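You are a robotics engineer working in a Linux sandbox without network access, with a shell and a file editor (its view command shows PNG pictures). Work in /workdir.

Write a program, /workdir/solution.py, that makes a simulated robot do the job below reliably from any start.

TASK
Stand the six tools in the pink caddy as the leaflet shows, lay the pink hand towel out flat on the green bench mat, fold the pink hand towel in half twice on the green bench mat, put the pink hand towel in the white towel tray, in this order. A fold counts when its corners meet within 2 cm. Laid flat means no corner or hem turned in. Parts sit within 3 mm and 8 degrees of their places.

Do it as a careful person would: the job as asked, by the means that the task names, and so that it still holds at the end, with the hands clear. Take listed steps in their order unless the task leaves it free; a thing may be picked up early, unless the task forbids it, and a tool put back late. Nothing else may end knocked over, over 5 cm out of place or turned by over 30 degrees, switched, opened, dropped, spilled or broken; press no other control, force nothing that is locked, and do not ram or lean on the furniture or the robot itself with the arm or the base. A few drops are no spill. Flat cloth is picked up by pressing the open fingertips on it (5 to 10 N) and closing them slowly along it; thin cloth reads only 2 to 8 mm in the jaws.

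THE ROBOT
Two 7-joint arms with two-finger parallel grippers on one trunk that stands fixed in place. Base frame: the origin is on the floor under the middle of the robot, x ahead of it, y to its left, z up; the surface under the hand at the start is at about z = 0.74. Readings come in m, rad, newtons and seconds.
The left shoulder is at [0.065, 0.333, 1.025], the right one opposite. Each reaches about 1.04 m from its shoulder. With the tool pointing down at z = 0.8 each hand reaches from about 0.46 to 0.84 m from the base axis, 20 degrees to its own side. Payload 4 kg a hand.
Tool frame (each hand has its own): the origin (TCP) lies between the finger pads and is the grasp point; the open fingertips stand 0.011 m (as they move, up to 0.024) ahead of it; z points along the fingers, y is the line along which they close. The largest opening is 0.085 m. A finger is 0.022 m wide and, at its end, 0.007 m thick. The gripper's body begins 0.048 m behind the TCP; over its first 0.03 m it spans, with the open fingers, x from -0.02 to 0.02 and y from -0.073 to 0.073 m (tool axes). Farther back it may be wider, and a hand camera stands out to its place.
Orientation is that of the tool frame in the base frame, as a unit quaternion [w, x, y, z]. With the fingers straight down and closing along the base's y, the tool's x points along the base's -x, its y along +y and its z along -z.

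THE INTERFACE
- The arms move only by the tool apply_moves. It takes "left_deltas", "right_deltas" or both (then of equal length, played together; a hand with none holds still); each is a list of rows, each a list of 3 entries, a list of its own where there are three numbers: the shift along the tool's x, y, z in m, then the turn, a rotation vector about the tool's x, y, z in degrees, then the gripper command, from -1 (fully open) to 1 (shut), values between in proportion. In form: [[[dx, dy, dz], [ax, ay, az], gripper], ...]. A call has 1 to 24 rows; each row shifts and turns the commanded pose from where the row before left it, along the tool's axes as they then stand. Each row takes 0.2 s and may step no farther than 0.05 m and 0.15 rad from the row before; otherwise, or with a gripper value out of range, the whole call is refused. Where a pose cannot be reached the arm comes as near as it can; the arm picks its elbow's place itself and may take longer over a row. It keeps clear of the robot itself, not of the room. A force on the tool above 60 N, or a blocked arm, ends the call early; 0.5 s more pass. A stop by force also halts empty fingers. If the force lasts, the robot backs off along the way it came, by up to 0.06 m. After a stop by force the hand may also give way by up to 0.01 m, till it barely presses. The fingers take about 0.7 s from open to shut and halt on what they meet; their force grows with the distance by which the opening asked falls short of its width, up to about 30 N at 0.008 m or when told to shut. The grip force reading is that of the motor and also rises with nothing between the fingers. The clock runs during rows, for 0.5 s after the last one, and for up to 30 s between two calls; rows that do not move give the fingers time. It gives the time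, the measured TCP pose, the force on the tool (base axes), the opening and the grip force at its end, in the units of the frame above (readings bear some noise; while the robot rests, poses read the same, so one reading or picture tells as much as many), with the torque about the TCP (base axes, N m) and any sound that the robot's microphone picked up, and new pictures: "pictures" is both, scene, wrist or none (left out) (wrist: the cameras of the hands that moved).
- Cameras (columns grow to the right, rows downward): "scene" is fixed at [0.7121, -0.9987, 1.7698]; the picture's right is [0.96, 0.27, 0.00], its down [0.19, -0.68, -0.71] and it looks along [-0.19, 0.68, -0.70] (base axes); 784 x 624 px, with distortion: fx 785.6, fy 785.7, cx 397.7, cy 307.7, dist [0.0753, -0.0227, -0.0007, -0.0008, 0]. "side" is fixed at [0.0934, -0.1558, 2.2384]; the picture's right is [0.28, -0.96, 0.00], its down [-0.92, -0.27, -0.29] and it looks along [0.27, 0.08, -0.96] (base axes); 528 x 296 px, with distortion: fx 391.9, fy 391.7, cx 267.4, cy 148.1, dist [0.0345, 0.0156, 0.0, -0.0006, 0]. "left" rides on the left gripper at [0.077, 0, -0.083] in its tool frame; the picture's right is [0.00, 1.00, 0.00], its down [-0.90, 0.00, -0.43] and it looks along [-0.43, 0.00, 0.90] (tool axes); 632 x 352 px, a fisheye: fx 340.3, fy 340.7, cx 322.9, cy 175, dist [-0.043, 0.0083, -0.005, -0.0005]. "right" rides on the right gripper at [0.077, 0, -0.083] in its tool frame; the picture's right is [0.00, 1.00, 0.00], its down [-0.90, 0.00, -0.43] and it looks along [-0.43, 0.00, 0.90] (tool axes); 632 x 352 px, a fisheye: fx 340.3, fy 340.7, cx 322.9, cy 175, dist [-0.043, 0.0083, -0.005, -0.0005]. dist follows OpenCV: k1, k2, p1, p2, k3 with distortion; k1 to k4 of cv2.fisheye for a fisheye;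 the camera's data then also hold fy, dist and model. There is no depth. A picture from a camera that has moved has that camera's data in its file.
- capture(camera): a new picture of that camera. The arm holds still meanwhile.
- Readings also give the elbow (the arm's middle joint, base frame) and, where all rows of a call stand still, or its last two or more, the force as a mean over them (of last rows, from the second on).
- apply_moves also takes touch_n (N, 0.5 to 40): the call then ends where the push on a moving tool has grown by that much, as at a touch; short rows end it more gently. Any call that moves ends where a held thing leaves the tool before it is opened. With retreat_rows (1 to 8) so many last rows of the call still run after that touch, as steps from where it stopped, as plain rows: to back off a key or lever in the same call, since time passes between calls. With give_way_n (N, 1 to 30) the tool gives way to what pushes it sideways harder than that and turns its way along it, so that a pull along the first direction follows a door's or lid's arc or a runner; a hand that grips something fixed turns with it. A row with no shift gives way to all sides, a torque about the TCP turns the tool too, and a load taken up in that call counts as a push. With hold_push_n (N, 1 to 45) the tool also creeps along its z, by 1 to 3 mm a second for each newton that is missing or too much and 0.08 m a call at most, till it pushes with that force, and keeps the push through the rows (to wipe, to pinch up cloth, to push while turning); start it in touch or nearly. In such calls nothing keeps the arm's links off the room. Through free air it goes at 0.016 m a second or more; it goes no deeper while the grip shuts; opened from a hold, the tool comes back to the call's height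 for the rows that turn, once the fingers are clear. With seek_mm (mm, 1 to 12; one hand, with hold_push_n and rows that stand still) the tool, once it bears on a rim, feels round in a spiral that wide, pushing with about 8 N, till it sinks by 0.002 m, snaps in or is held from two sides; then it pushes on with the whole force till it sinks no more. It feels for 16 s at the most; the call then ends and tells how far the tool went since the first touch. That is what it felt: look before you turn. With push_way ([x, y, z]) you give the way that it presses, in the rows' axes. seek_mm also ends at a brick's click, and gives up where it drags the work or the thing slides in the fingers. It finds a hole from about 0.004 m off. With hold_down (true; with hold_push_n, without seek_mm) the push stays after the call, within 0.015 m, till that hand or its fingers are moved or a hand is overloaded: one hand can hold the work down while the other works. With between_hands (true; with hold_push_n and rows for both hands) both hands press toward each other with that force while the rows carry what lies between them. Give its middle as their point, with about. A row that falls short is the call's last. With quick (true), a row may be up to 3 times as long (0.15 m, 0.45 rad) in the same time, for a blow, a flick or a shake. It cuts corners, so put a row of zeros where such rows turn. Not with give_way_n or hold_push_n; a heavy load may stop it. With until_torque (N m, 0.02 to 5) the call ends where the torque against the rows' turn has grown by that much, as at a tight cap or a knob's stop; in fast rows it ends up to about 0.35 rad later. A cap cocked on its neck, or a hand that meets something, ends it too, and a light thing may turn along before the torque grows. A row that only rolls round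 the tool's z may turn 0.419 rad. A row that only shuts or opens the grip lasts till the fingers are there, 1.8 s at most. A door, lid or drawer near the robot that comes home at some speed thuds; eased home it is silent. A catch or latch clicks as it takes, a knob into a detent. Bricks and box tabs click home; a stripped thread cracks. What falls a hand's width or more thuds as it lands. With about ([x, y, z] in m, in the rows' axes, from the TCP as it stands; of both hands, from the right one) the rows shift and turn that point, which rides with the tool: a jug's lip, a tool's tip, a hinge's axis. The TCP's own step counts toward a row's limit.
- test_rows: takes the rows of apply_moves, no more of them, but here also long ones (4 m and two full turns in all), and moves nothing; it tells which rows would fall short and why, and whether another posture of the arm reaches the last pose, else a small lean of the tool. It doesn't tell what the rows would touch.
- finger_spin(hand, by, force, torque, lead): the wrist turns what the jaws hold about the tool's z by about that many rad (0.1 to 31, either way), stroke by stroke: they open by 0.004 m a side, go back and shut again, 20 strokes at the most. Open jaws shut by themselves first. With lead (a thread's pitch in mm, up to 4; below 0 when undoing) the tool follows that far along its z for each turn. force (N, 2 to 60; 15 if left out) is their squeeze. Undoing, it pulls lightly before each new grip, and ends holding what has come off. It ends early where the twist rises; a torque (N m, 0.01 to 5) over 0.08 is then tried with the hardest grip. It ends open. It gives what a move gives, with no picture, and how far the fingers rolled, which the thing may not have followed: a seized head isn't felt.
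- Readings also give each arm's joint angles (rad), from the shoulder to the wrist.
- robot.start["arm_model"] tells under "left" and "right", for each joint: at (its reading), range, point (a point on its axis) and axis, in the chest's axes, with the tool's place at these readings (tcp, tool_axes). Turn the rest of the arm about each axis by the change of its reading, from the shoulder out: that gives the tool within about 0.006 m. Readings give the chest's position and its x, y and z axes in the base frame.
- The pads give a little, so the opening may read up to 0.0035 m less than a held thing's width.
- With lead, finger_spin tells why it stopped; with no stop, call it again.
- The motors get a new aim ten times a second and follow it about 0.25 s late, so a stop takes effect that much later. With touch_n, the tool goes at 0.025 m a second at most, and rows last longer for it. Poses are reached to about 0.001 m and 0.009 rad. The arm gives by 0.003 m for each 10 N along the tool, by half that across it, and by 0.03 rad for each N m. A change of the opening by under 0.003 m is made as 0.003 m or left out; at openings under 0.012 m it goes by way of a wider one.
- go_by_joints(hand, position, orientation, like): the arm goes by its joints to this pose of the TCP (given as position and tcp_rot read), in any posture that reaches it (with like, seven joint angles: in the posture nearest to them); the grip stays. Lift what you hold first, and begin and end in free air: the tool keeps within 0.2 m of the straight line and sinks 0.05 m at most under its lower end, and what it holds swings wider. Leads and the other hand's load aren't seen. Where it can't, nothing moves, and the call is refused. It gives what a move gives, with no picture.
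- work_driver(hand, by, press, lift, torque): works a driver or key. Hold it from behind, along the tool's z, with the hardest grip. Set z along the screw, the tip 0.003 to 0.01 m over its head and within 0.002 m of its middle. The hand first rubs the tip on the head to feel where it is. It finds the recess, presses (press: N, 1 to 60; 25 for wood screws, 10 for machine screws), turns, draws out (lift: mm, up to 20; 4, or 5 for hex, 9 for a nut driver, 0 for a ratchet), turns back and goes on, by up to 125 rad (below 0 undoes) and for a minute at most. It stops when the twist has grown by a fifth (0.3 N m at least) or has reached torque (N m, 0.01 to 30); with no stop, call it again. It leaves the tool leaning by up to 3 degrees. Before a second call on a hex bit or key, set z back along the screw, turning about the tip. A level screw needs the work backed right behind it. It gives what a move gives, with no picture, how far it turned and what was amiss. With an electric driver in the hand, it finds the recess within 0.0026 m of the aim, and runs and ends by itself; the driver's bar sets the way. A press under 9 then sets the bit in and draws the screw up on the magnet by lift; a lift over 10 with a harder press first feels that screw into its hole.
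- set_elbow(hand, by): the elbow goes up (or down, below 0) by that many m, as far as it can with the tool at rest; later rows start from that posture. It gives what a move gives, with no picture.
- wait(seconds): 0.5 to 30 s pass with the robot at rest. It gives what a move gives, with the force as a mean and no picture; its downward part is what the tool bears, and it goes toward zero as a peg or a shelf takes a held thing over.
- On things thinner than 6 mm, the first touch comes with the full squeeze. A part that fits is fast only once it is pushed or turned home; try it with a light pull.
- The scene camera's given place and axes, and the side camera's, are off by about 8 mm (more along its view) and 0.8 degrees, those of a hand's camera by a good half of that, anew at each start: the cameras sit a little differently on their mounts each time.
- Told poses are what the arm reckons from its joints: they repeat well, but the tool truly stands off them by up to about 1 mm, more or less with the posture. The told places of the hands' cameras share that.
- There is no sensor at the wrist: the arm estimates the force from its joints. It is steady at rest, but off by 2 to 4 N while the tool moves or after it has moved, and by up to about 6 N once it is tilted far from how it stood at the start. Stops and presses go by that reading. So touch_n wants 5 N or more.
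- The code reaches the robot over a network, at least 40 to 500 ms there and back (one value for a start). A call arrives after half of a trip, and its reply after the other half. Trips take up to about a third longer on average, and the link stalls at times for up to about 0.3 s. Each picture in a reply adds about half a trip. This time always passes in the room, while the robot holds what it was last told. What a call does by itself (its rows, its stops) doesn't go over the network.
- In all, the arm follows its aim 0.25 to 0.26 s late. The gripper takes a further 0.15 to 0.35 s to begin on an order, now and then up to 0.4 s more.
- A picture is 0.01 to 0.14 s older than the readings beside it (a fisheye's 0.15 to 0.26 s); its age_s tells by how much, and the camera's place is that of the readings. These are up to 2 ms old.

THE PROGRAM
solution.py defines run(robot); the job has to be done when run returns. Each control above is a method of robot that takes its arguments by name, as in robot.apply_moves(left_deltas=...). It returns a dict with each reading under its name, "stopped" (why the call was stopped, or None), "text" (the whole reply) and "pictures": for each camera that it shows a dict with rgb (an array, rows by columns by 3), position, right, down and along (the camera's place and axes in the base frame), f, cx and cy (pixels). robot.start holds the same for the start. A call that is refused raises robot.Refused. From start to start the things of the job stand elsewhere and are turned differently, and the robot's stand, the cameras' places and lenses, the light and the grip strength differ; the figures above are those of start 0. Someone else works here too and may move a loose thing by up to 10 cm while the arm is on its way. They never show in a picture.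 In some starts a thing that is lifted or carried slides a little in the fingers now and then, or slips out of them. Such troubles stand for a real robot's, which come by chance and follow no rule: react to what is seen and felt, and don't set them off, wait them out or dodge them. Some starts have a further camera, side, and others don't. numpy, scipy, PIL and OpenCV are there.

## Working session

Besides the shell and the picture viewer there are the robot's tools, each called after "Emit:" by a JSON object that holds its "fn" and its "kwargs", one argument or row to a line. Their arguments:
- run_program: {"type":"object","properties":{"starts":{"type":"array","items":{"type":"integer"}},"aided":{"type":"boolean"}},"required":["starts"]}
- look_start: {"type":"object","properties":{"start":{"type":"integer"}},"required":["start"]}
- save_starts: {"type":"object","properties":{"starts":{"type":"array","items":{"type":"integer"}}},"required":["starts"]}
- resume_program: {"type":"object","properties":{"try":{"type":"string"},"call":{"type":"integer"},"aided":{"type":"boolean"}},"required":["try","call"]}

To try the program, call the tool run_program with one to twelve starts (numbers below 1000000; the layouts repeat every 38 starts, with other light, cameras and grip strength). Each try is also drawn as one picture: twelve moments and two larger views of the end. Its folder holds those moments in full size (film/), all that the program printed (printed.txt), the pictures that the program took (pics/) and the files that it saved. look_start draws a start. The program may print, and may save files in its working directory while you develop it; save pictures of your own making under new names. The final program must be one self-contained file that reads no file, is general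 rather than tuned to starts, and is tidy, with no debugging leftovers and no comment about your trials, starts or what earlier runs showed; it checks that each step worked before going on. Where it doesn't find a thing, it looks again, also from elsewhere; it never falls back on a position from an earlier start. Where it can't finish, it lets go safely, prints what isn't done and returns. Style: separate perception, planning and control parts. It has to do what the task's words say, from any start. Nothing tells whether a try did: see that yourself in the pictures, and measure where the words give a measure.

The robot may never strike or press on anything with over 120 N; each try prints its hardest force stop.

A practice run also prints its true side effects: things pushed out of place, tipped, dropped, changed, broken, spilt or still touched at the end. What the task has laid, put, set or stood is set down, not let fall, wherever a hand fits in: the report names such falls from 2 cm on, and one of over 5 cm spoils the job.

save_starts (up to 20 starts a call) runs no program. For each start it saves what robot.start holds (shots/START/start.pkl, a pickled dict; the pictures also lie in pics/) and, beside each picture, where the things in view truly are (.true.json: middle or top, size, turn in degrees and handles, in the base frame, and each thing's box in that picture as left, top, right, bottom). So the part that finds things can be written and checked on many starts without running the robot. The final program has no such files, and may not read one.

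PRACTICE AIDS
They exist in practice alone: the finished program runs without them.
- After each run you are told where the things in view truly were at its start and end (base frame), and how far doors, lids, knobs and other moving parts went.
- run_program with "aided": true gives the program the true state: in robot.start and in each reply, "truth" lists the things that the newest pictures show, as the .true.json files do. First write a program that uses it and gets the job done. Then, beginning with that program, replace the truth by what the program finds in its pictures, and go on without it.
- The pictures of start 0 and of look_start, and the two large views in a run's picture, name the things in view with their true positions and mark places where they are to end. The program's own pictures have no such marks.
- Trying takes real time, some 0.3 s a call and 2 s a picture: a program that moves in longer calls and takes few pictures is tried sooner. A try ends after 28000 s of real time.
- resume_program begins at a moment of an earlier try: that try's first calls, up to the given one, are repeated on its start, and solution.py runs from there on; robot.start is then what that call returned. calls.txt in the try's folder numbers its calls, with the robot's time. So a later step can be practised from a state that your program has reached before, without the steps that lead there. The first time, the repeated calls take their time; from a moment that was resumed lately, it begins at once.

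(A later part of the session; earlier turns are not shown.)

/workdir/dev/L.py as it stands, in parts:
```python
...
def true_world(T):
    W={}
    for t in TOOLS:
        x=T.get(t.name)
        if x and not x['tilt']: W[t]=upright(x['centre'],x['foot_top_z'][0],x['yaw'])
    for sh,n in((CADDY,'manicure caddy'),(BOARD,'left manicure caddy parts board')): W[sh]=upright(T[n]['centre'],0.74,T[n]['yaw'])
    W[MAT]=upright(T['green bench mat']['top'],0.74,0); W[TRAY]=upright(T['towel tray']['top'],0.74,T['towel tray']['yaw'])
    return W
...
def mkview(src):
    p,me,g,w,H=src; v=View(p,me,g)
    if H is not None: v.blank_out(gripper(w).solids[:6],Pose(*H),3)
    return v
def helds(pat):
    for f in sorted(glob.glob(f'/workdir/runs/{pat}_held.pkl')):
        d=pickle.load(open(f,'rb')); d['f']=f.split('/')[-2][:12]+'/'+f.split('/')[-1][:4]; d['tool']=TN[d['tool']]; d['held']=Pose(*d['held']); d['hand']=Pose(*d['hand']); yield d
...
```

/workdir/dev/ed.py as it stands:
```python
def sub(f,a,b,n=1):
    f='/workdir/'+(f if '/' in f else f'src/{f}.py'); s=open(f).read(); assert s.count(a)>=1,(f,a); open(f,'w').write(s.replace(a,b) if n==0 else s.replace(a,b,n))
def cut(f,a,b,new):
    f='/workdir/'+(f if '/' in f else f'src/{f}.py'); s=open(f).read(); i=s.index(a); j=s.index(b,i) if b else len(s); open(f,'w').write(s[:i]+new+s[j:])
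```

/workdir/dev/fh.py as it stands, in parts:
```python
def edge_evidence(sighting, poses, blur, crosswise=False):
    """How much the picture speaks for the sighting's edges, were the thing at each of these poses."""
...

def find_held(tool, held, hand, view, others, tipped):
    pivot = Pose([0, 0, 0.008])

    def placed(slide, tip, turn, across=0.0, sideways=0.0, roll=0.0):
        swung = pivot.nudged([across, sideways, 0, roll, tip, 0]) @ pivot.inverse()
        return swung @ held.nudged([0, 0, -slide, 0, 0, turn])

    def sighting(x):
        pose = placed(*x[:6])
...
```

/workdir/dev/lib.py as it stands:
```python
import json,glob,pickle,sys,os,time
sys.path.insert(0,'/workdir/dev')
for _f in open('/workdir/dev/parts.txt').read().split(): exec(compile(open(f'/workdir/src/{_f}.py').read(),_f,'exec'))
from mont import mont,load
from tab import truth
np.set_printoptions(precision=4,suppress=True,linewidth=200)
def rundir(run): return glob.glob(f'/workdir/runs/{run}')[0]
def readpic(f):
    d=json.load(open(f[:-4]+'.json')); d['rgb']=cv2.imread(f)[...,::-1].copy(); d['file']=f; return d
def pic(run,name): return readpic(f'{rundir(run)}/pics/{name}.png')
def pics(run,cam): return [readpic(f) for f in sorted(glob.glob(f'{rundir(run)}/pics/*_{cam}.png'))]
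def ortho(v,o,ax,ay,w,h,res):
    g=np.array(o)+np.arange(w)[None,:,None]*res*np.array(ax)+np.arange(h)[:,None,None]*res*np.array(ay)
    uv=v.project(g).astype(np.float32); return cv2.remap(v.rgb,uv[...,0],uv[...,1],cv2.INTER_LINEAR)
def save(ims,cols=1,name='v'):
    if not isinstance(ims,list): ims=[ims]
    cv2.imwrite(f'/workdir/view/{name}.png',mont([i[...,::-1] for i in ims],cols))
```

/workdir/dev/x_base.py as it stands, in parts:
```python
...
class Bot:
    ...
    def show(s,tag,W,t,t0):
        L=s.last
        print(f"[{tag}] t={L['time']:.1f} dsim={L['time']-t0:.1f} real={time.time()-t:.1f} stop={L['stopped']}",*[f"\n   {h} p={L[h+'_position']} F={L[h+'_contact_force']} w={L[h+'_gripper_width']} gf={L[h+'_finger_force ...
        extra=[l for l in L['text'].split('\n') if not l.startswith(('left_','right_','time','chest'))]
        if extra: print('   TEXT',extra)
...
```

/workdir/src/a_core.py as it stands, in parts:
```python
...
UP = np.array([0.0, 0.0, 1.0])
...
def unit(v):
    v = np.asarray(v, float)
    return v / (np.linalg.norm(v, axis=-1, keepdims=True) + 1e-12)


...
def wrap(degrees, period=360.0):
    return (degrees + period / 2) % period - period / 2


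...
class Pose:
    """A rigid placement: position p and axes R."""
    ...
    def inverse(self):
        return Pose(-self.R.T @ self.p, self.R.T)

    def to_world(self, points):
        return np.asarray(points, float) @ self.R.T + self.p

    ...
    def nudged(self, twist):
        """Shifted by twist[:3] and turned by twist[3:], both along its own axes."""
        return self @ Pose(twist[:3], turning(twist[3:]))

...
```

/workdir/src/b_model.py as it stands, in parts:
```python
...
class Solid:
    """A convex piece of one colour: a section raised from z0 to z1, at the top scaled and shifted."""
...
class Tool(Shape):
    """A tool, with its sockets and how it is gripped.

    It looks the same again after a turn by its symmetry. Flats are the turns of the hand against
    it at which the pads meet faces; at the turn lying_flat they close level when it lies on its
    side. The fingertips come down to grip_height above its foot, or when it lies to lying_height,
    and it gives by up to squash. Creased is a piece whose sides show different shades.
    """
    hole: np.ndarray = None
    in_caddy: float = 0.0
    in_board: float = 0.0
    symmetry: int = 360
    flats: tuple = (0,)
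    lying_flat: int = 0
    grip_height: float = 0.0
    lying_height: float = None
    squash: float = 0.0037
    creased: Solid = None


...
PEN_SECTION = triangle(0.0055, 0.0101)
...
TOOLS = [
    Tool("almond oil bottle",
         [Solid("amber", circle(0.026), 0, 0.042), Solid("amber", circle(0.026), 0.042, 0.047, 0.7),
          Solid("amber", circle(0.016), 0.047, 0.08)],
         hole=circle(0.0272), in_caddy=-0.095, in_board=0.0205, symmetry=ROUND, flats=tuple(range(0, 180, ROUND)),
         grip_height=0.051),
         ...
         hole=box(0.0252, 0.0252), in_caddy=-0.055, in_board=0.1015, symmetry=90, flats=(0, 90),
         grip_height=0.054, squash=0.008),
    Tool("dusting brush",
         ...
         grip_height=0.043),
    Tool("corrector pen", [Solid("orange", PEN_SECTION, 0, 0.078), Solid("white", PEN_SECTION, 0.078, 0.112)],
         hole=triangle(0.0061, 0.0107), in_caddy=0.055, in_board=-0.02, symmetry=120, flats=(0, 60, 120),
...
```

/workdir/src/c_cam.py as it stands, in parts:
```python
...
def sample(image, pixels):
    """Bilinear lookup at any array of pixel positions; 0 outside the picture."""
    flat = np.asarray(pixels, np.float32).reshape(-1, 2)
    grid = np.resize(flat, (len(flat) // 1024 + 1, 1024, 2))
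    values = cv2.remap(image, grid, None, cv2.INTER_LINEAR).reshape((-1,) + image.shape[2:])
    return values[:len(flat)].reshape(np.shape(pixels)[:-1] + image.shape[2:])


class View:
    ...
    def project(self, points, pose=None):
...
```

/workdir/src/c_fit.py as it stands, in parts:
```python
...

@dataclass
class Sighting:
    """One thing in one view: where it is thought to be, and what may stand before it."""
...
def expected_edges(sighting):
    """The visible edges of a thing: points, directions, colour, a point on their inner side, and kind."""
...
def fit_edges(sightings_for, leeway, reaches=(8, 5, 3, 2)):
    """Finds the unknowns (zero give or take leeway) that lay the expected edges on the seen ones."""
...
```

View /workdir/view/v.png

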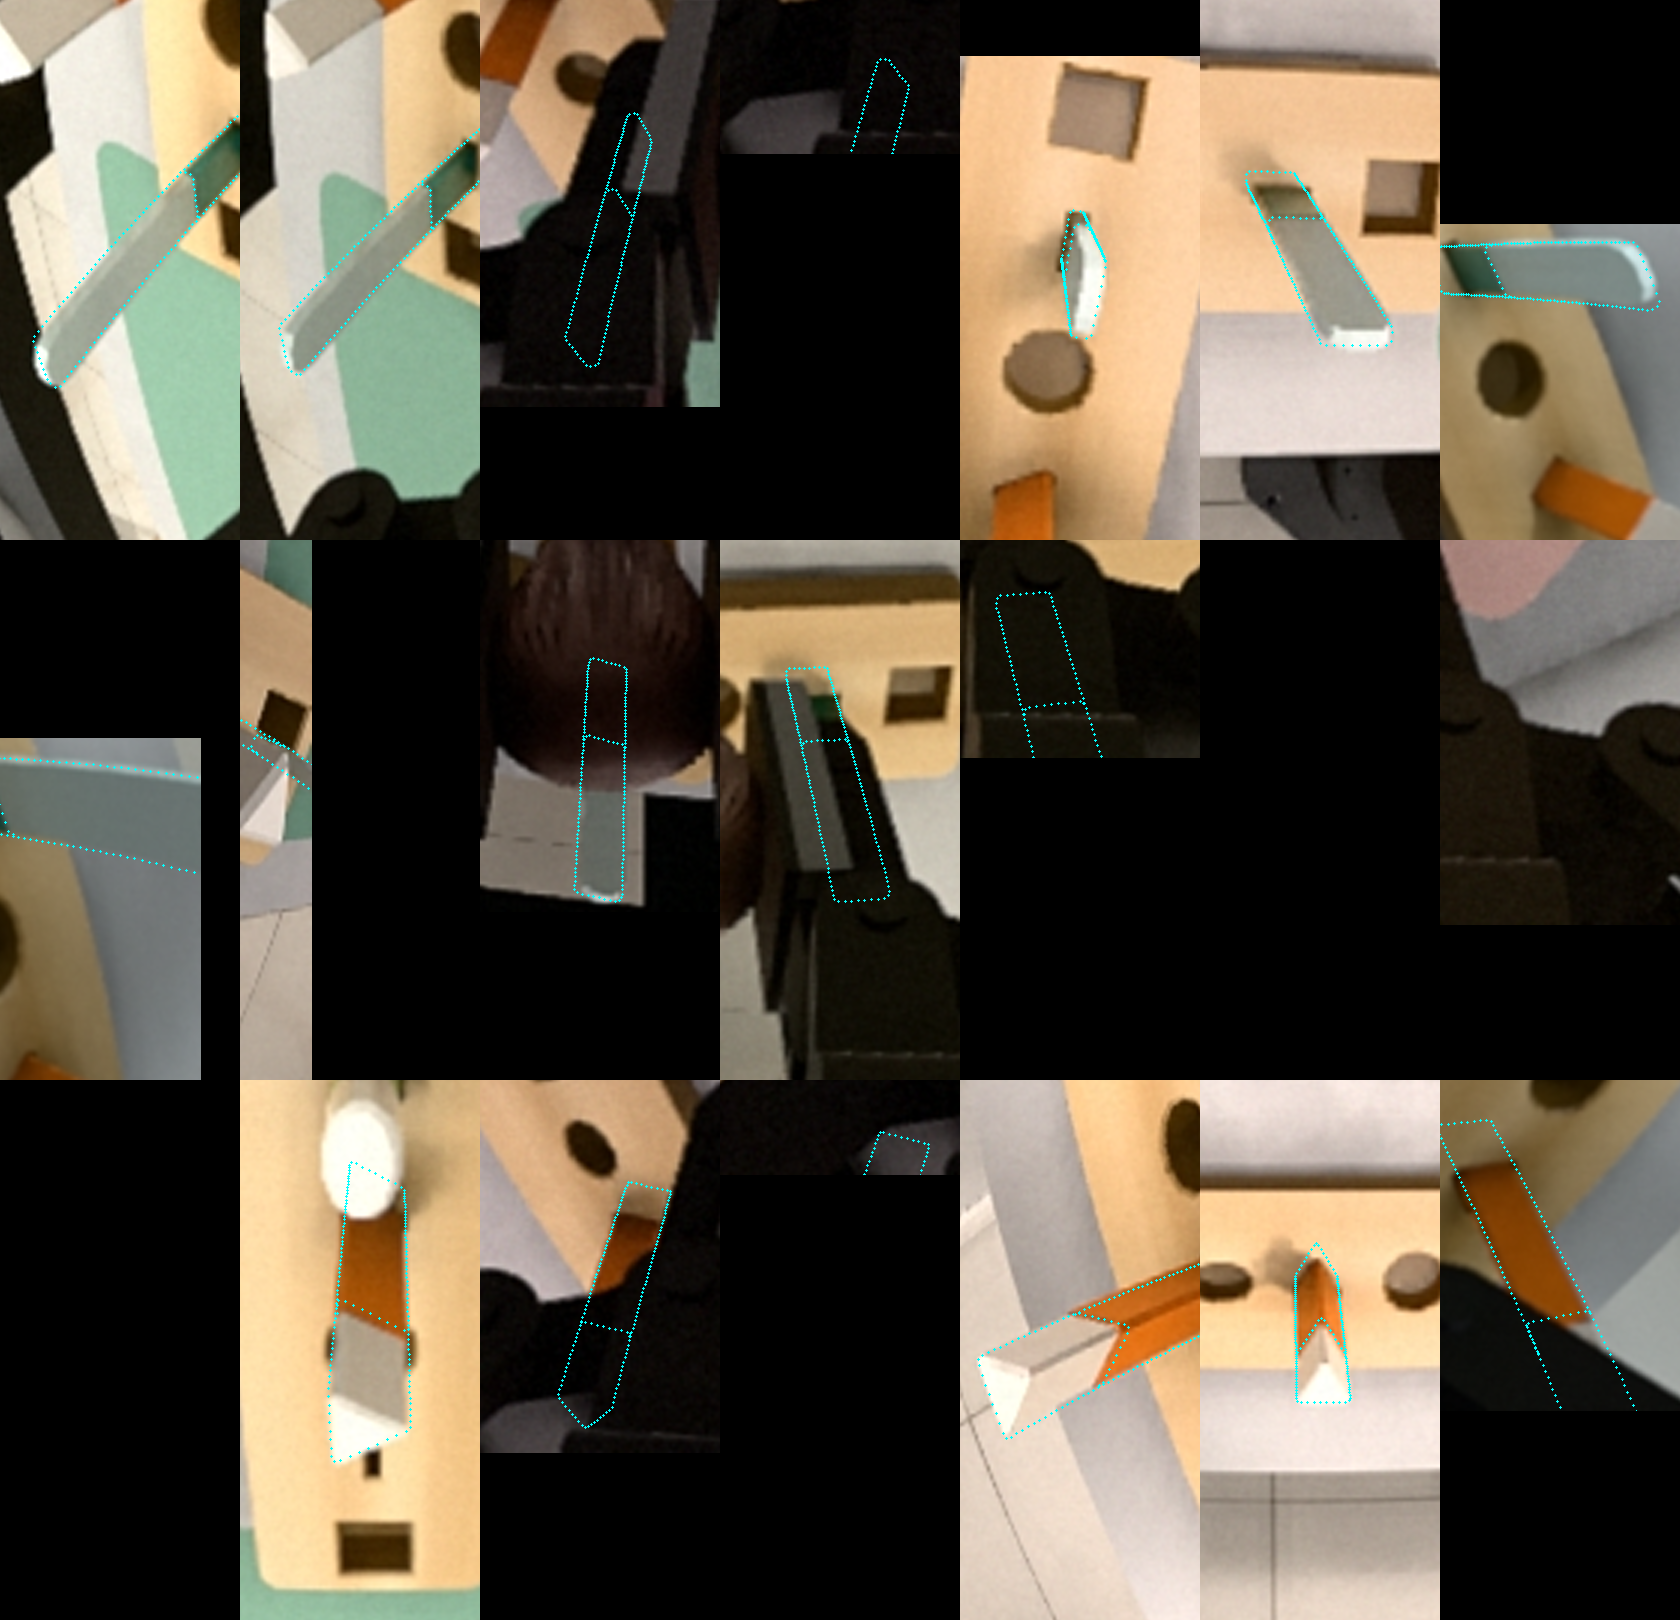

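```bash
cd /workdir; cat > /tmp/e.py <<'EOF'
exec(open('/workdir/dev/ed.py').read())
sub('b_model','PEN_SECTION, 0, 0.078), Solid("white", PEN_SECTION, 0.078, 0.112)','PEN_SECTION, 0, 0.08), Solid("white", PEN_SECTION, 0.08, 0.112)')
sub('b_model','''    and it gives by up to squash. Creased is a piece whose sides show different shades.''','''    and a grip makes it narrower by the share that give tells. Creased is a piece whose sides show
    different shades; they tell how the tool is turned where the grip does not.''')
sub('b_model','    squash: float = 0.0037\n','    give: float = 0.0\n')
sub('b_model','squash=0.008','give=0.18')
sub('c_fit','''@dataclass
class Fit:''','''def edge_evidence(sighting, poses, blur=1, lengthwise=0.4):
    """How clearly (0 to 1) the picture shows the thing's edges at each of these poses, and how many it could show.

    Edges along the thing's length count for less, as they tell less.
    """
    view, edges = sighting.view, expected_edges(sighting) or [(np.zeros((1, 3)), UP[None])]
    points, along = (np.vstack([edge[k] for edge in edges]) for k in (0, 1))
    weight = np.where(np.abs(along[:, 2]) < 0.5, 1.0, lengthwise)
    pixels, ahead = (view.project([pose.to_world(p) for pose in poses]) for p in (points, points + 1e-4 * along))
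    tangent = unit(ahead - pixels)
    normal = tangent[..., ::-1] * [1, -1]
    before, after = (np.mean([sample(view.image, pixels + side * normal + t * tangent) for t in (-1.5, 0, 1.5)], axis=0)
                     for side in (-blur, blur))
    clarity = np.minimum(np.linalg.norm(after - before, axis=-1) / (before + after + 30).mean(axis=-1) / 0.08, 1)
    weight = weight * sample(view.usable, pixels)
    return (clarity * weight).sum(axis=1) / (weight.sum(axis=1) + 1e-6), weight.sum(axis=1)


@dataclass
class Fit:''')
cut('c_find','def find_held(',None,'''def find_held(tool, held, hand, view, others, pushed):
    """How a tool sits in the hand that gripped it as held; None if the view does not show it there.

    It may have slid along its length or, above all once it has been pushed, tipped between the pads.
    """
    pads = Pose([0, 0, 0.008])

    def placed(slide, tip, turn, roll, across=0.0, sideways=0.0):
        return pads.nudged([across, sideways, 0, roll, tip, 0]) @ pads.inverse() @ held.nudged([0, 0, -slide, 0, 0, turn])

    def sighting(x):
        pose = placed(*x[:6])
        return Sighting(view, tool, hand @ Pose(pose.p, np.diag([1, 1 - x[6], 1]) @ pose.R), others, by_colour=False)

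    def merit(evidence, slide, tip):
        doubt = np.sqrt(np.abs(slide) / 0.001) + (1 if pushed else 2) * np.sqrt(np.abs(np.degrees(tip)))
        return (evidence[0] - 0.4) * evidence[1] - doubt

    slips = np.array(list(itertools.product(np.arange(-7, 15) * 0.002, np.radians(np.arange(-20, 21)))))
    turns, rolls = (np.radians(np.arange(-24, 30, 12)), (-0.06, 0, 0.06)) if tool.creased else ([0], [0])
    leeway = [0.001, 0.005, *((0.1, 0.02) if tool.creased else (0.003, 0.005)), 0.0003, 0.0004, tool.give / 8 + 1e-4]
    found = []
    for turn, roll in itertools.product(turns, rolls):
        start = np.array([0, 0, turn, roll, 0, 0, tool.give])
        poses = [hand @ placed(*slip, turn, roll) for slip in slips]
        merits = merit(edge_evidence(sighting(start), poses, blur=2, lengthwise=0.1), *slips.T)
        for slip in {(0, 0), tuple(slips[merits.argmax()]), tuple(slips[np.where(slips[:, 1], -np.inf, merits).argmax()])}:
            start[:2] = slip
            x = start + fit_edges(lambda x: [sighting(start + x)], leeway, (5, 3, 2)).values
            evidence = edge_evidence(sighting(x), [sighting(x).pose])
            found.append((merit(evidence, *slip)[0], evidence[0][0], x))
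    _, clarity, x = max(found, key=lambda entry: entry[0])
    DBG[:] = found
    return placed(*x[:6]) if clarity > 0.6 else None
DBG = []
''')
EOF
python3 /tmp/e.py; cat > dev/t32.py <<'EOF'
exec(open('/workdir/dev/L.py').read())
name=sys.argv[1]; rng=np.random.default_rng(0); pert=len(sys.argv)>3
for k,d in enumerate(helds((sys.argv[2] if len(sys.argv)>2 else '068_*')+'/d*')):
    t=d['tool']
    if name not in t.name: continue
    v=mkview(d['view']); x=d['truth'].get(t.name,{})
    W={s:P for s,P in true_world(d['truth']).items() if s is not t and s in TOOLS}
    t0=time.time(); r=find_held(t,d['held'],d['hand'],v,W,False); dt=time.time()-t0
    _,cl,xx=max(DBG,key=lambda f:f[0])
    if not pert:
        def e(P): return (d['hand'].R.T@(np.array(x['centre'])-(d['hand']@P).to_world(UP*t.height/2))*1e3).round(1)
        print(d['f'][9:],'fit',r and e(r),'x',(xx*[1e3,57.3,57.3,57.3,1e3,1e3,100]).round(0),'cl %.2f'%cl,'t',x['tilt'],'y',round(wrap(x['yaw']-(d['hand']@d['held']).yaw,t.symmetry),1),'%.1fs'%dt)
    elif r is not None:
        out=[]
        for sl,tp in ((5,0),(12,0),(0,4),(0,-4),(-4,9),(3,-12)):
            pads=Pose([0,0,0.008]); h=pads.nudged([0,0,0,0,-math.radians(tp),0])@pads.inverse()@r.nudged([0,0,sl*1e-3,0,0,0])
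            q=find_held(t,h,d['hand'],v,W,tp!=0)
            out.append('None' if q is None else '%.0f,%.0f'%((q.p-r.p)[0]*1e3,(q.p-r.p)[2]*1e3))
        print(d['f'][9:],*out,end=' | ')
EOF
timeout 400 python3 dev/t32.py brush | sed 's/  */ /g'; for n in bottle block file stick pen; do echo $n; timeout 400 python3 dev/t32.py $n | sed 's/.*cl //' | cut -c1-4 | tr '\n' ' '; echo; timeout 400 python3 dev/t32.py $n '068_*' 1; echo; done
```

```text
118/d068 fit [-0.3 -1.2 0.1] x [-1. -0. -1. 0. -0. 1. 0.] cl 0.94 t 0 y -0.1 4.5s
118/d070 fit [-0.3 -0.6 2.5] x [-3. -0. -1. -0. -0. 0. 0.] cl 0.94 t 0 y -0.1 4.4s
119/d065 fit [-1.5 -0.3 -0.9] x [ 0. -0. -0. -0. -0. 0. -0.] cl 0.92 t 0 y 0.4 4.1s
119/d067 fit [-1.9 0. 1.4] x [-2. -0. -0. 0. -0. 0. 0.] cl 0.95 t 0 y 0.4 4.2s
121/d077 fit [-0.5 -0.3 1.2] x [ -0. 0. -10. 1. 0. 0. -0.] cl 0.90 t 1 y -7.6 4.4s
121/d079 fit [ 0.1 -0.5 0.9] x [-0. -0. -8. 1. -0. 1. -0.] cl 0.86 t 1 y -7.6 4.1s
121/d093 fit [-0.5 -0.4 0.9] x [-0. -0. -6. 3. 0. 0. 0.] cl 0.86 t 4 y -7.6 3.4s
121/d095 fit [-0.9 -0.7 -1. ] x [ 2. -0. -7. 3. -0. 1. 0.] cl 0.89 t 4 y -8.3 3.5s
121/d109 fit [ 0.8 -0.9 -2.6] x [ 4. -3. -7. 4. 0. 1. -0.] cl 0.92 t 5 y -7.6 4.6s
121/d111 fit [-1. -0.6 -1.1] x [ 3. -0. -6. 3. -0. 1. 0.] cl 0.87 t 4 y -7.7 4.5s
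121/d140 fit [ 2. 0.1 -0.4] x [-1. -0. -3. -1. -0. 0. -0.] cl 0.88 t 2 y -0.3 3.0s
121/d142 fit [ 1.8 0.1 -1.1] x [-1. 0. -3. -1. -0. 0. -0.] cl 0.94 t 2 y -0.3 3.5s
126/d073 fit [ 0.5 -0.6 0. ] x [-1. 0. -3. -0. 0. -0. -0.] cl 0.89 t 0 y -3.1 3.7s
126/d075 fit [ 0.2 -0.5 -0.4] x [-0. 0. -3. -0. 0. 0. -0.] cl 0.88 t 0 y -3.1 3.0s
127/d089 fit [-1.9 0.4 -0.1] x [-0. -0. 0. 0. -0. 1. -0.] cl 0.94 t 0 y 0.9 2.9s
127/d091 fit [-2.4 -0.1 1.7] x [-2. 0. 0. 0. -0. 0. -0.] cl 0.95 t 0 y 0.9 4.0s
129/d065 fit [ 0.2 0.2 -0.6] x [ -1. -0. -31. 0. -0. 0. -0.] cl 0.93 t 0 y 28.2 4.5s
129/d067 fit [ 0.4 -0.2 -0.5] x [-0. -0. 29. 0. -0. -0. -0.] cl 0.91 t 0 y 28.2 4.4s
129/d081 fit [ 0.8 0.7 -1.6] x [ 1. -6. -30. 0. 0. -0. -0.] cl 0.92 t 5 y 29.7 4.7s
129/d084 fit [-1. 0.2 2.9] x [-3. -3. 30. 1. -0. -0. 0.] cl 0.93 t 2 y 29.9 5.1s
136/d064 fit [ 0.1 -0.5 0.2] x [ -1. 0. -35. 2. -0. -0. 0.] cl 0.92 t 2 y 24.4 3.3s
136/d066 fit [ 0.1 -0.9 -0.5] x [ 1. 0. 24. 2. 0. 0. -0.] cl 0.94 t 3 y 24.4 2.7s
136/d081 fit [ 5.7 -1.8 -7.3] x [ 0. -20. -29. 5. -0. -0. 0.] cl 0.81 t 13 y 22.5 2.9s
136/d084 fit [ 2.7 -5.6 -7.6] x [ -1. -16. -12. 0. 0. -0. 0.] cl 0.69 t 12 y 23.0 3.3s
137/d082 fit [ 0.1 -0.4 -1.7] x [ 1. 0. -4. -0. 0. 0. -0.] cl 0.86 t 0 y -3.5 4.1s
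137/d084 fit [ 0.9 -0.1 -1. ] x [ 1. 0. -3. -0. 0. 0. -0.] cl 0.83 t 0 y -3.5 4.0s
138/d063 fit [-0.4 0.4 1.8] x [-2. -0. 2. 0. -0. 0. 0.] cl 0.90 t 0 y 1.3 4.0s
138/d065 fit [-0.8 0.2 2.2] x [-3. -0. 2. 1. -0. 0. -0.] cl 0.80 t 0 y 1.3 4.2s
140/d080 fit [ 0.1 -0.7 1. ] x [ 1. -0. 0. 1. 0. 0. -0.] cl 0.93 t 1 y -0.5 4.1s
140/d082 fit [ 0.2 -0.5 1. ] x [ 0. -0. 0. 1. 0. -0. -0.] cl 0.92 t 1 y -0.4 4.0s
141/d065 fit [-0.2 0.4 2.3] x [-0. -0. -0. -1. 0. -0. -0.] cl 0.94 t 1 y -0.3 3.9s
141/d067 fit [ 0.3 0.4 -0.9] x [ 2. -0. -0. -1. -0. -0. -0.] cl 0.94 t 1 y -0.3 4.0s
bottle
0.93 0.97 0.97 0.98 1.00 0.99 0.90 0.88 0.90 0.92 0.92 0.90 0.88 0.91 0.92 0.89 0.96 0.90 0.92 0.89 0.80 0.85 0.87 0.93 0.98 0.91 0.87 0.91 
117/d029 -1,1 -1,2 -1,-0 -1,-0 -1,2 None | 117/d032 2,-4 -1,1 -1,0 5,1 -1,1 6,-2 | 117/d037 0,-1 -0,0 -0,0 -0,0 -2,2 15,-6 | 117/d039 0,-1 0,-0 0,-0 0,-0 -1,2 None | 117/d044 -0,1 -0,0 -0,0 -0,0 -1,2 15,-6 | 117/d046 -1,2 -1,2 -0,-0 3,1 -1,2 None | 118/d030 -0,0 -0,0 0,-0 0,-0 -2,1 -0,0 | 118/d032 -0,0 0,-0 -7,27 -1,0 -12,31 18,23 | 119/d028 -0,0 -0,0 -1,0 -0,0 -8,23 -0,0 | 119/d030 -0,0 0,-0 1,-0 4,-1 -14,32 None | 121/d028 -0,0 -0,0 -0,0 1,-1 -2,0 -0,0 | 121/d030 -0,0 -0,-0 -1,-0 1,-1 -2,15 1,-1 | 126/d026 -0,1 -0,1 -1,1 -1,1 -12,31 1,0 | 126/d028 -0,0 -0,1 -7,27 4,0 -7,31 29,9 | 127/d028 0,-0 -0,0 -1,1 0,-0 -13,31 1,-0 | 127/d030 -0,-0 -0,0 -6,28 -6,28 -15,32 None | 129/d028 -0,0 0,-0 0,-0 1,-0 -11,28 -0,0 | 129/d030 -0,0 0,-0 -6,21 2,0 -9,32 None | 136/d028 -0,-0 -0,0 -2,0 5,0 -15,31 None | 136/d030 -0,0 -1,14 -7,28 5,-1 -14,31 None | 137/d045 -0,-0 -0,0 -2,2 -1,1 -2,2 -3,5 | 137/d047 -0,0 -0,0 -1,1 -1,1 -1,1 -2,4 | 138/d026 -0,-0 -0,0 -1,0 -1,0 -1,1 -1,0 | 138/d028 1,-3 -0,0 -0,0 -0,0 -3,32 None | 140/d030 -0,1 -0,0 -4,1 11,27 -14,29 18,20 | 140/d032 -1,19 -0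,0 -6,26 5,1 -15,31 25,22 | 141/d028 -0,0 -0,0 1,-0 1,-0 -5,17 -2,1 | 141/d030 2,13 -0,0 -1,0 -0,0 -1,0 -3,1 | 
block
1.00 0.94 1.00 1.00 1.00 1.00 1.00 1.00 1.00 1.00 1.00 0.96 1.00 1.00 1.00 1.00 1.00 1.00 1.00 1.00 1.00 1.00 
118/d049 0,-0 0,-0 -1,-0 0,0 -2,4 14,-1 | 118/d051 0,-2 0,-2 -6,27 5,0 -11,3 12,-13 | 119/d047 0,-4 1,-3 -0,-0 5,0 -10,24 12,-7 | 119/d049 1,-4 -0,0 -6,24 5,0 8,-6 7,-5 | 121/d047 -0,-0 -0,0 -1,-0 -1,-0 -11,27 14,-1 | 121/d049 -0,-0 -0,0 -6,26 4,0 -13,30 14,-1 | 126/d045 -0,0 -0,0 -1,-0 -0,0 -11,24 15,-2 | 126/d047 -0,0 -0,0 -1,-0 5,0 -15,24 8,-7 | 127/d046 -0,0 -0,0 -0,-0 -0,-0 -13,28 None | 127/d048 -0,-0 -0,0 -0,-0 5,0 -12,28 14,-1 | 129/d047 0,-0 -0,-0 -10,25 5,0 -13,26 None | 129/d049 -0,-0 -0,-0 -1,-0 5,0 -10,25 11,-14 | 136/d046 -0,-0 -0,-0 -0,-0 -0,-0 -11,24 14,-1 | 136/d048 0,-0 0,0 -2,-0 5,0 -15,27 12,-15 | 137/d064 1,-4 -0,0 -0,-0 5,0 -13,31 14,-3 | 137/d066 -0,-0 -0,0 -6,27 5,0 -13,31 11,-15 | 138/d045 0,-0 0,-0 -1,-0 0,-0 -10,22 0,-0 | 138/d047 -0,-3 0,-0 -1,-0 5,-1 -3,4 13,-7 | 140/d049 1,-3 1,-3 -1,-0 -0,0 -15,27 None | 140/d051 -0,-0 -0,0 -1,-0 5,0 -2,4 13,-5 | 141/d047 -0,-0 -0,0 -0,-0 5,0 -11,25 15,-1 | 141/d049 0,-0 -0,-0 -1,-0 4,0 -13,26 31,-18 | 
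file
0.90 0.87 0.91 0.95 0.97 0.98 0.98 0.93 0.89 0.89 1.00 1.00 0.94 0.83 0.99 0.93 0.98 1.00 0.95 0.96 
118/d096 -0,-5 0,-2 -3,0 -3,0 -3,0 -0,-3 | 118/d098 0,-3 0,-2 -6,-0 6,-1 -14,5 18,1 | 119/d091 -0,-6 -0,-2 -6,-0 6,6 -6,3 17,-5 | 119/d093 -0,-5 -0,6 -6,-0 6,-0 -14,3 19,2 | 121/d158 1,-5 0,-0 25,4 27,4 17,4 19,4 | 121/d160 -0,1 0,-0 1,-0 6,0 1,-0 18,-3 | 126/d099 -0,0 -0,4 1,-1 1,-1 -0,4 3,-3 | 126/d101 0,-5 0,-12 -7,8 7,10 -14,3 17,-5 | 127/d117 -0,-5 -0,-6 -6,0 6,-0 -6,4 29,2 | 127/d119 -0,-5 -0,-4 -6,-0 6,-0 -14,3 19,3 | 129/d110 -0,3 -0,2 3,0 6,1 9,4 19,3 | 129/d112 0,3 -0,-0 -6,-0 6,3 -14,3 19,3 | 137/d108 -0,-5 0,0 -0,0 6,-0 11,1 18,1 | 137/d110 0,-5 -0,-0 -6,-0 6,-0 -14,2 18,1 | 138/d091 -0,-3 -0,-0 -0,-0 6,1 -3,4 23,0 | 138/d093 0,-3 -0,0 -6,-1 6,1 -15,9 19,1 | 140/d140 -0,0 -0,6 -1,1 6,0 -3,4 19,7 | 140/d142 0,-1 -0,-0 -6,-0 6,-0 -11,3 17,-5 | 141/d093 -0,-5 -0,6 -5,-0 6,2 -13,3 31,2 | 141/d095 0,-5 0,-2 -6,-0 6,3 -14,3 17,-5 | 
stick
0.99 0.97 0.98 0.96 1.00 0.94 0.97 0.98 0.93 0.96 1.00 1.00 0.95 0.85 1.00 0.98 1.00 0.99 0.97 0.99 
118/d115 0,-1 -0,-0 -4,-0 1,-0 -2,0 -1,0 | 118/d117 -0,-2 -0,-0 -1,-0 4,0 -1,-0 6,-2 | 119/d109 0,-1 -0,-0 -4,-0 1,-0 -14,31 1,-1 | 119/d111 -0,0 -0,-0 -4,-0 4,0 -14,31 18,25 | 121/d176 -0,0 -0,-0 -2,0 1,-0 -14,31 -0,0 | 121/d178 -0,0 -0,-0 -6,29 4,1 -14,31 -3,24 | 126/d117 -0,0 -0,-0 -3,0 -0,-0 -13,25 -0,0 | 126/d119 -0,0 -0,0 -2,0 4,-0 -13,25 -1,1 | 127/d136 -0,0 -0,-0 -6,27 4,-1 -14,31 3,1 | 127/d138 -0,-1 0,-2 -6,27 4,1 -14,31 8,-4 | 129/d128 -0,0 -0,-0 -2,0 1,-1 -13,27 9,-17 | 129/d130 0,17 0,16 -6,28 1,0 -14,29 8,-2 | 137/d126 -0,1 0,0 -1,0 1,0 -13,32 1,0 | 137/d128 0,1 0,0 -6,24 4,-0 -10,30 4,-0 | 138/d109 -0,0 0,-0 -1,0 1,-0 -10,4 -0,0 | 138/d111 -0,-0 2,16 -3,23 6,-1 -9,25 9,-3 | 140/d158 -0,0 -0,1 -2,0 2,0 -10,2 1,0 |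 140/d160 -0,0 -0,1 -6,24 4,-0 -13,27 8,-1 | 141/d112 -0,0 -0,-0 -2,0 -0,-0 -3,1 -0,0 | 141/d114 0,-0 -0,0 -1,0 4,-0 -2,1 8,-1 | 
pen
1.00 1.00 0.97 0.95 0.90 0.91 0.98 1.00 0.97 0.98 1.00 0.96 1.00 1.00 1.00 0.87 0.98 1.00 1.00 1.00 0.97 1.00 1.00 0.95 
118/d133 1,-0 1,-0 1,-0 3,0 1,-0 7,1 | 118/d135 1,-0 1,-0 1,-0 5,1 7,1 8,1 | 119/d141 0,-0 0,-0 -1,-0 1,0 0,-0 1,0 | 119/d143 0,0 0,-0 0,-0 5,0 0,-0 17,1 | 121/d223 0,-3 0,-0 2,0 5,0 1,0 -1,-0 | 121/d225 1,-3 0,0 3,0 5,-1 3,0 16,-1 | 126/d135 -0,0 -0,0 -3,1 5,0 -3,2 -1,-0 | 126/d137 -0,0 -0,0 -2,2 6,0 -2,2 16,-1 | 127/d154 0,-0 0,0 1,0 1,0 1,0 8,1 | 127/d156 0,-0 0,0 1,0 3,0 1,0 10,1 | 129/d146 1,-0 1,-0 3,0 5,1 3,0 8,1 | 129/d148 1,-0 1,-0 3,0 7,1 3,0 10,1 | 137/d144 1,-0 1,-0 1,-0 6,1 1,-0 1,-0 | 137/d146 1,-0 1,-0 3,0 5,-0 3,0 8,-2 | 138/d127 0,-0 0,-0 0,-0 1,0 0,-0 5,1 | 138/d129 0,-0 0,-0 -5,-2 6,1 -4,-1 17,2 | 140/d176 0,-1 0,-0 -1,-0 1,-0 11,1 14,1 | 140/d178 0,1 -0,-0 -5,-1 5,-0 -13,3 17,1 | 141/d130 0,-0 0,-0 -1,-0 5,1 -1,-0 1,0 | 141/d132 0,0 0,-0 0,-0 6,1 6,1 6,1 | 141/d137 0,1 0,1 0,1 4,2 0,1 2,1 | 141/d139 0,0 0,-0 -1,-0 8,1 8,1 17,1 | 141/d144 -0,0 -0,0 -1,0 5,2 3,1 2,1 | 141/d146 -0,1 -0,1 -1,1 5,2 -1,1 7,2 | 
```

```bash
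cd /workdir; for s in 127 140 141; do echo == $s; grep -B2 -A5 "seek_mm" runs/068_start$s/log.txt | cut -c1-330 | grep -v INHAND; done; grep -n "seek" runs/068_start140/calls.txt | head -3 | cut -c1-600
```

```text
== 127
 121.4   259 track caddy 61 / 96 [ 1.3 -0.3 -7.2] [0.6605 0.1885 0.74  ] yaw 128.7 z [0. 0. 1.] TRUE [0.659, 0.189, 0.76] yaw 129.0 tilt 0 z [0.74, 0.78]
 123.9   265   #49 apply 12 {'touch_n': 8} | l [0.6947, 0.1457, 0.8544] e=[0. 0. 0.] [0. 0. 0.] F=[-0.3, 0.3, 0.9] w=0.0188 gf=23.4 stopped in row 7 (left hand): the force on the tool changed  
 142.7   316   #50 apply 4 {'hold_push_n': 10, 'seek_mm': 4} | l [0.6928, 0.146, 0.8285] e=[0. 0. 0.] [0. 0. 0.] F=[0.2, 9.1, 7.0] w=0.0192 gf=24.9  ['the left tool went since the first touch: [-0.0019, 0.0002, -0.0002]']
 145.2   322   #51 apply 4  | l [0.6931, 0.1454, 0.8286] e=[ 0.3 -0.6  0.1] [-0.2 -0.3  0. ] F=[-0.1, 0.7, -0.6] w=0.0384 gf=0.0  
 146.6   325   #52 apply 4  | l [0.6912, 0.1403, 0.9178] e=[0. 0. 0.] [0. 0. 0.] F=[-0.7, 0.2, -0.3] w=0.0384 gf=0.1  
 148.6   327   #53 apply 3  | l [0.6913, 0.1405, 0.9179] e=[0.1 0.2 0.1] [ 0.1 -0.  -0. ] F=[-0.6, 0.3, -0.1] w=0.0848 gf=0.0  
 148.6   329   #54 capture left
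 148.6   329 track shine block 92 / 98 [-1.9  1.8  9.2] [0.693  0.1474 0.752 ] yaw 129.2 z [0. 0. 1.] TRUE [0.692, 0.147, 0.797] yaw 40.0 tilt 0 z [0.752, 0.842]
--
 322.9   677 track caddy 87 / 91 [0.5 0.5 2.4] [0.6592 0.1907 0.74  ] yaw 129.0 z [0. 0. 1.] TRUE [0.657, 0.19, 0.76] yaw 129.0 tilt 0 z [0.74, 0.78]
 325.4   682   #120 apply 11 {'touch_n': 8} | l [0.6694, 0.1777, 0.8718] e=[0. 0. 0.] [0. 0. 0.] F=[-0.6, 1.0, 1.7] w=0.0041 gf=40.6 stopped in row 6 (left hand): the force on the tool changed  
 333.4   706   #121 apply 4 {'hold_push_n': 10, 'seek_mm': 4} | l [0.6673, 0.1755, 0.8454] e=[0. 0. 0.] [0. 0. 0.] F=[-0.4, 1.5, 2.2] w=0.0041 gf=40.8 stopped in row 4 (left hand): it sank and bears again, or is ['the left tool went since the first touch: [-0.0027, -0.0019, -0.0269]']
 335.2   709   #122 apply 4  | l [0.6675, 0.1764, 0.8455] e=[0.2 0.9 0.1] [0. 0. 0.] F=[-0.6, 0.9, 0.8] w=0.0181 gf=0.0  
 336.6   711   #123 apply 4  | l [0.6676, 0.1771, 0.9251] e=[ 0.1  0.7 -0.1] [0. 0. 0.] F=[-0.2, 0.2, 0.5] w=0.0181 gf=0.1  
 338.8   714   #124 apply 3  | l [0.6671, 0.1762, 0.9248] e=[-0.4 -0.2 -0.4] [0. 0. 0.] F=[-0.3, 0.3, 0.3] w=0.0853 gf=0.0  
 338.8   716   #125 capture left
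 338.8   717 track glass nail file 52 / 98 [-2.6  0.2  1.8] [0.6676 0.1774 0.752 ] yaw 129.1 z [0. 0. 1.] TRUE [0.668, 0.175, 0.815] yaw -51.0 tilt 1 z [0.752, 0.877]
== 140
 119.8   269 track caddy 76 / 87 [0.3 0.2 0.1] [0.5505 0.1608 0.74  ] yaw 170.6 z [0. 0. 1.] TRUE [0.55, 0.162, 0.76] yaw 170.0 tilt 0 z [0.74, 0.78]
 122.2   274   #52 apply 12 {'touch_n': 8} | l [0.6044, 0.1519, 0.8545] e=[0. 0. 0.] [0. 0. 0.] F=[-0.1, 0.3, -0.1] w=0.0187 gf=24.1 stopped in row 7 (left hand): the force on the tool changed  
 140.4   325   #53 apply 4 {'hold_push_n': 10, 'seek_mm': 4} | l [0.594, 0.149, 0.8289] e=[0. 0. 0.] [0. 0. 0.] F=[8.6, -1.4, 7.2] w=0.0187 gf=23.7  ['the left tool went since the first touch: [-0.0105, -0.003, 0.0]']
 143.3   332   #54 apply 4  | l [0.594, 0.1489, 0.8288] e=[ 0.  -0.1 -0.1] [ 0.1 -0.1  0.1] F=[-0.5, 0.7, -0.8] w=0.0379 gf=0.2  
 144.7   334   #55 apply 4  | l [0.5889, 0.1504, 0.9165] e=[0. 0. 0.] [0. 0. 0.] F=[0.4, 0.4, -1.1] w=0.0379 gf=0.0  
 146.7   337   #56 apply 3  | l [0.5893, 0.1502, 0.9172] e=[ 0.4 -0.2  0.7] [ 0.1  0.1 -0. ] F=[0.5, 0.1, -1.0] w=0.0852 gf=0.2  
 146.7   338   #57 capture left
 146.7   338 track shine block 86 / 98 [-8.6 -1.8 -0.9] [0.5961 0.15   0.752 ] yaw 170.5 z [0. 0. 1.] TRUE [0.596, 0.151, 0.797] yaw 170.0 tilt 0 z [0.752, 0.842]
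--
 422.4   903 track caddy 53 / 59 [-0.  -0.2 -0.7] [0.542  0.1597 0.74  ] yaw 170.3 z [0. 0. 1.] TRUE [0.542, 0.16, 0.76] yaw 170.0 tilt 0 z [0.74, 0.78]
 425.1   908   #179 apply 13 {'touch_n': 8} | l [0.4874, 0.1675, 0.8643] e=[0. 0. 0.] [0. 0. 0.] F=[-0.3, -1.3, -0.1] w=0.0161 gf=36.2 stopped in row 7 (left hand): the force on the tool changed  
 428.6   916   #180 apply 4 {'hold_push_n': 10, 'seek_mm': 4} | l [0.4869, 0.1677, 0.8388] e=[0. 0. 0.] [0. 0. 0.] F=[-0.2, -0.1, 0.4] w=0.0161 gf=36.1 stopped in row 4 (left hand): it sank and bears again, or is ['the left tool went since the first touch: [-0.0004, 0.0002, -0.0257]']
 429.9   920   #181 apply 2 {'touch_n': 12} | l [0.4872, 0.1677, 0.8388] e=[0. 0. 0.] [0. 0. 0.] F=[-0.3, -0.7, 0.6] w=0.0161 gf=36.3 stopped in row 2 (left hand): the force on the tool changed  
 432.0   923   #182 apply 4  | l [0.4872, 0.1676, 0.8387] e=[ 0.  -0.1 -0.1] [0. 0. 0.] F=[-0.1, -1.0, -0.2] w=0.0295 gf=0.0  
 433.4   925   #183 apply 4  | l [0.487, 0.1675, 0.9239] e=[-0.2 -0.1 -0.1] [0.  0.1 0. ] F=[0.8, -0.8, -0.5] w=0.0295 gf=0.1  
 435.4   927   #184 apply 3  | l [0.4872, 0.1674, 0.9238] e=[ 0.  -0.2 -0.2] [0. 0. 0.] F=[0.9, -0.7, -0.3] w=0.0852 gf=0.0  
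 435.4   929   #185 capture left
== 141
 245.3   517 track caddy 60 / 62 [-0.3  0.5  0. ] [0.5472 0.469  0.74  ] yaw -19.4 z [0. 0. 1.] TRUE [0.549, 0.468, 0.76] yaw -19.0 tilt 0 z [0.74, 0.78]
 248.2   523   #96 apply 11 {'touch_n': 8} | l [0.5299, 0.4754, 0.8729] e=[0. 0. 0.] [0. 0. 0.] F=[1.5, 0.9, -0.4] w=0.0038 gf=30.8 stopped in row 6 (left hand): the force on the tool changed  
 267.1   580   #97 apply 4 {'hold_push_n': 10, 'seek_mm': 4} | l [0.5277, 0.4731, 0.8467] e=[0. 0. 0.] [0. 0. 0.] F=[1.1, 3.3, 6.6] w=0.0038 gf=31.5  ['the left tool went since the first touch: [-0.0021, -0.0018, -0.0006]']
 269.1   585   #98 apply 4  | l [0.5281, 0.4727, 0.8467] e=[ 0.4 -0.4  0. ] [-0.1  0.1  0. ] F=[0.6, 1.2, -0.5] w=0.0185 gf=0.1  
 270.6   587   #99 apply 4  | l [0.5263, 0.4719, 0.9205] e=[0. 0. 0.] [0. 0. 0.] F=[0.9, 1.8, -0.7] w=0.0185 gf=0.0  
 272.8   589   #100 apply 3  | l [0.5262, 0.472, 0.9197] e=[-0.1  0.1 -0.8] [ 0.   0.1 -0. ] F=[1.0, 1.8, -0.7] w=0.0851 gf=0.1  
 272.8   591   #101 capture left
 272.8   591 track glass nail file 67 / 106 [ -2.1  -1.1 -11.6] [0.5286 0.4737 0.752 ] yaw -20.1 z [0. 0. 1.] TRUE [0.532, 0.473, 0.815] yaw -19.0 tilt 0 z [0.752, 0.877]
```

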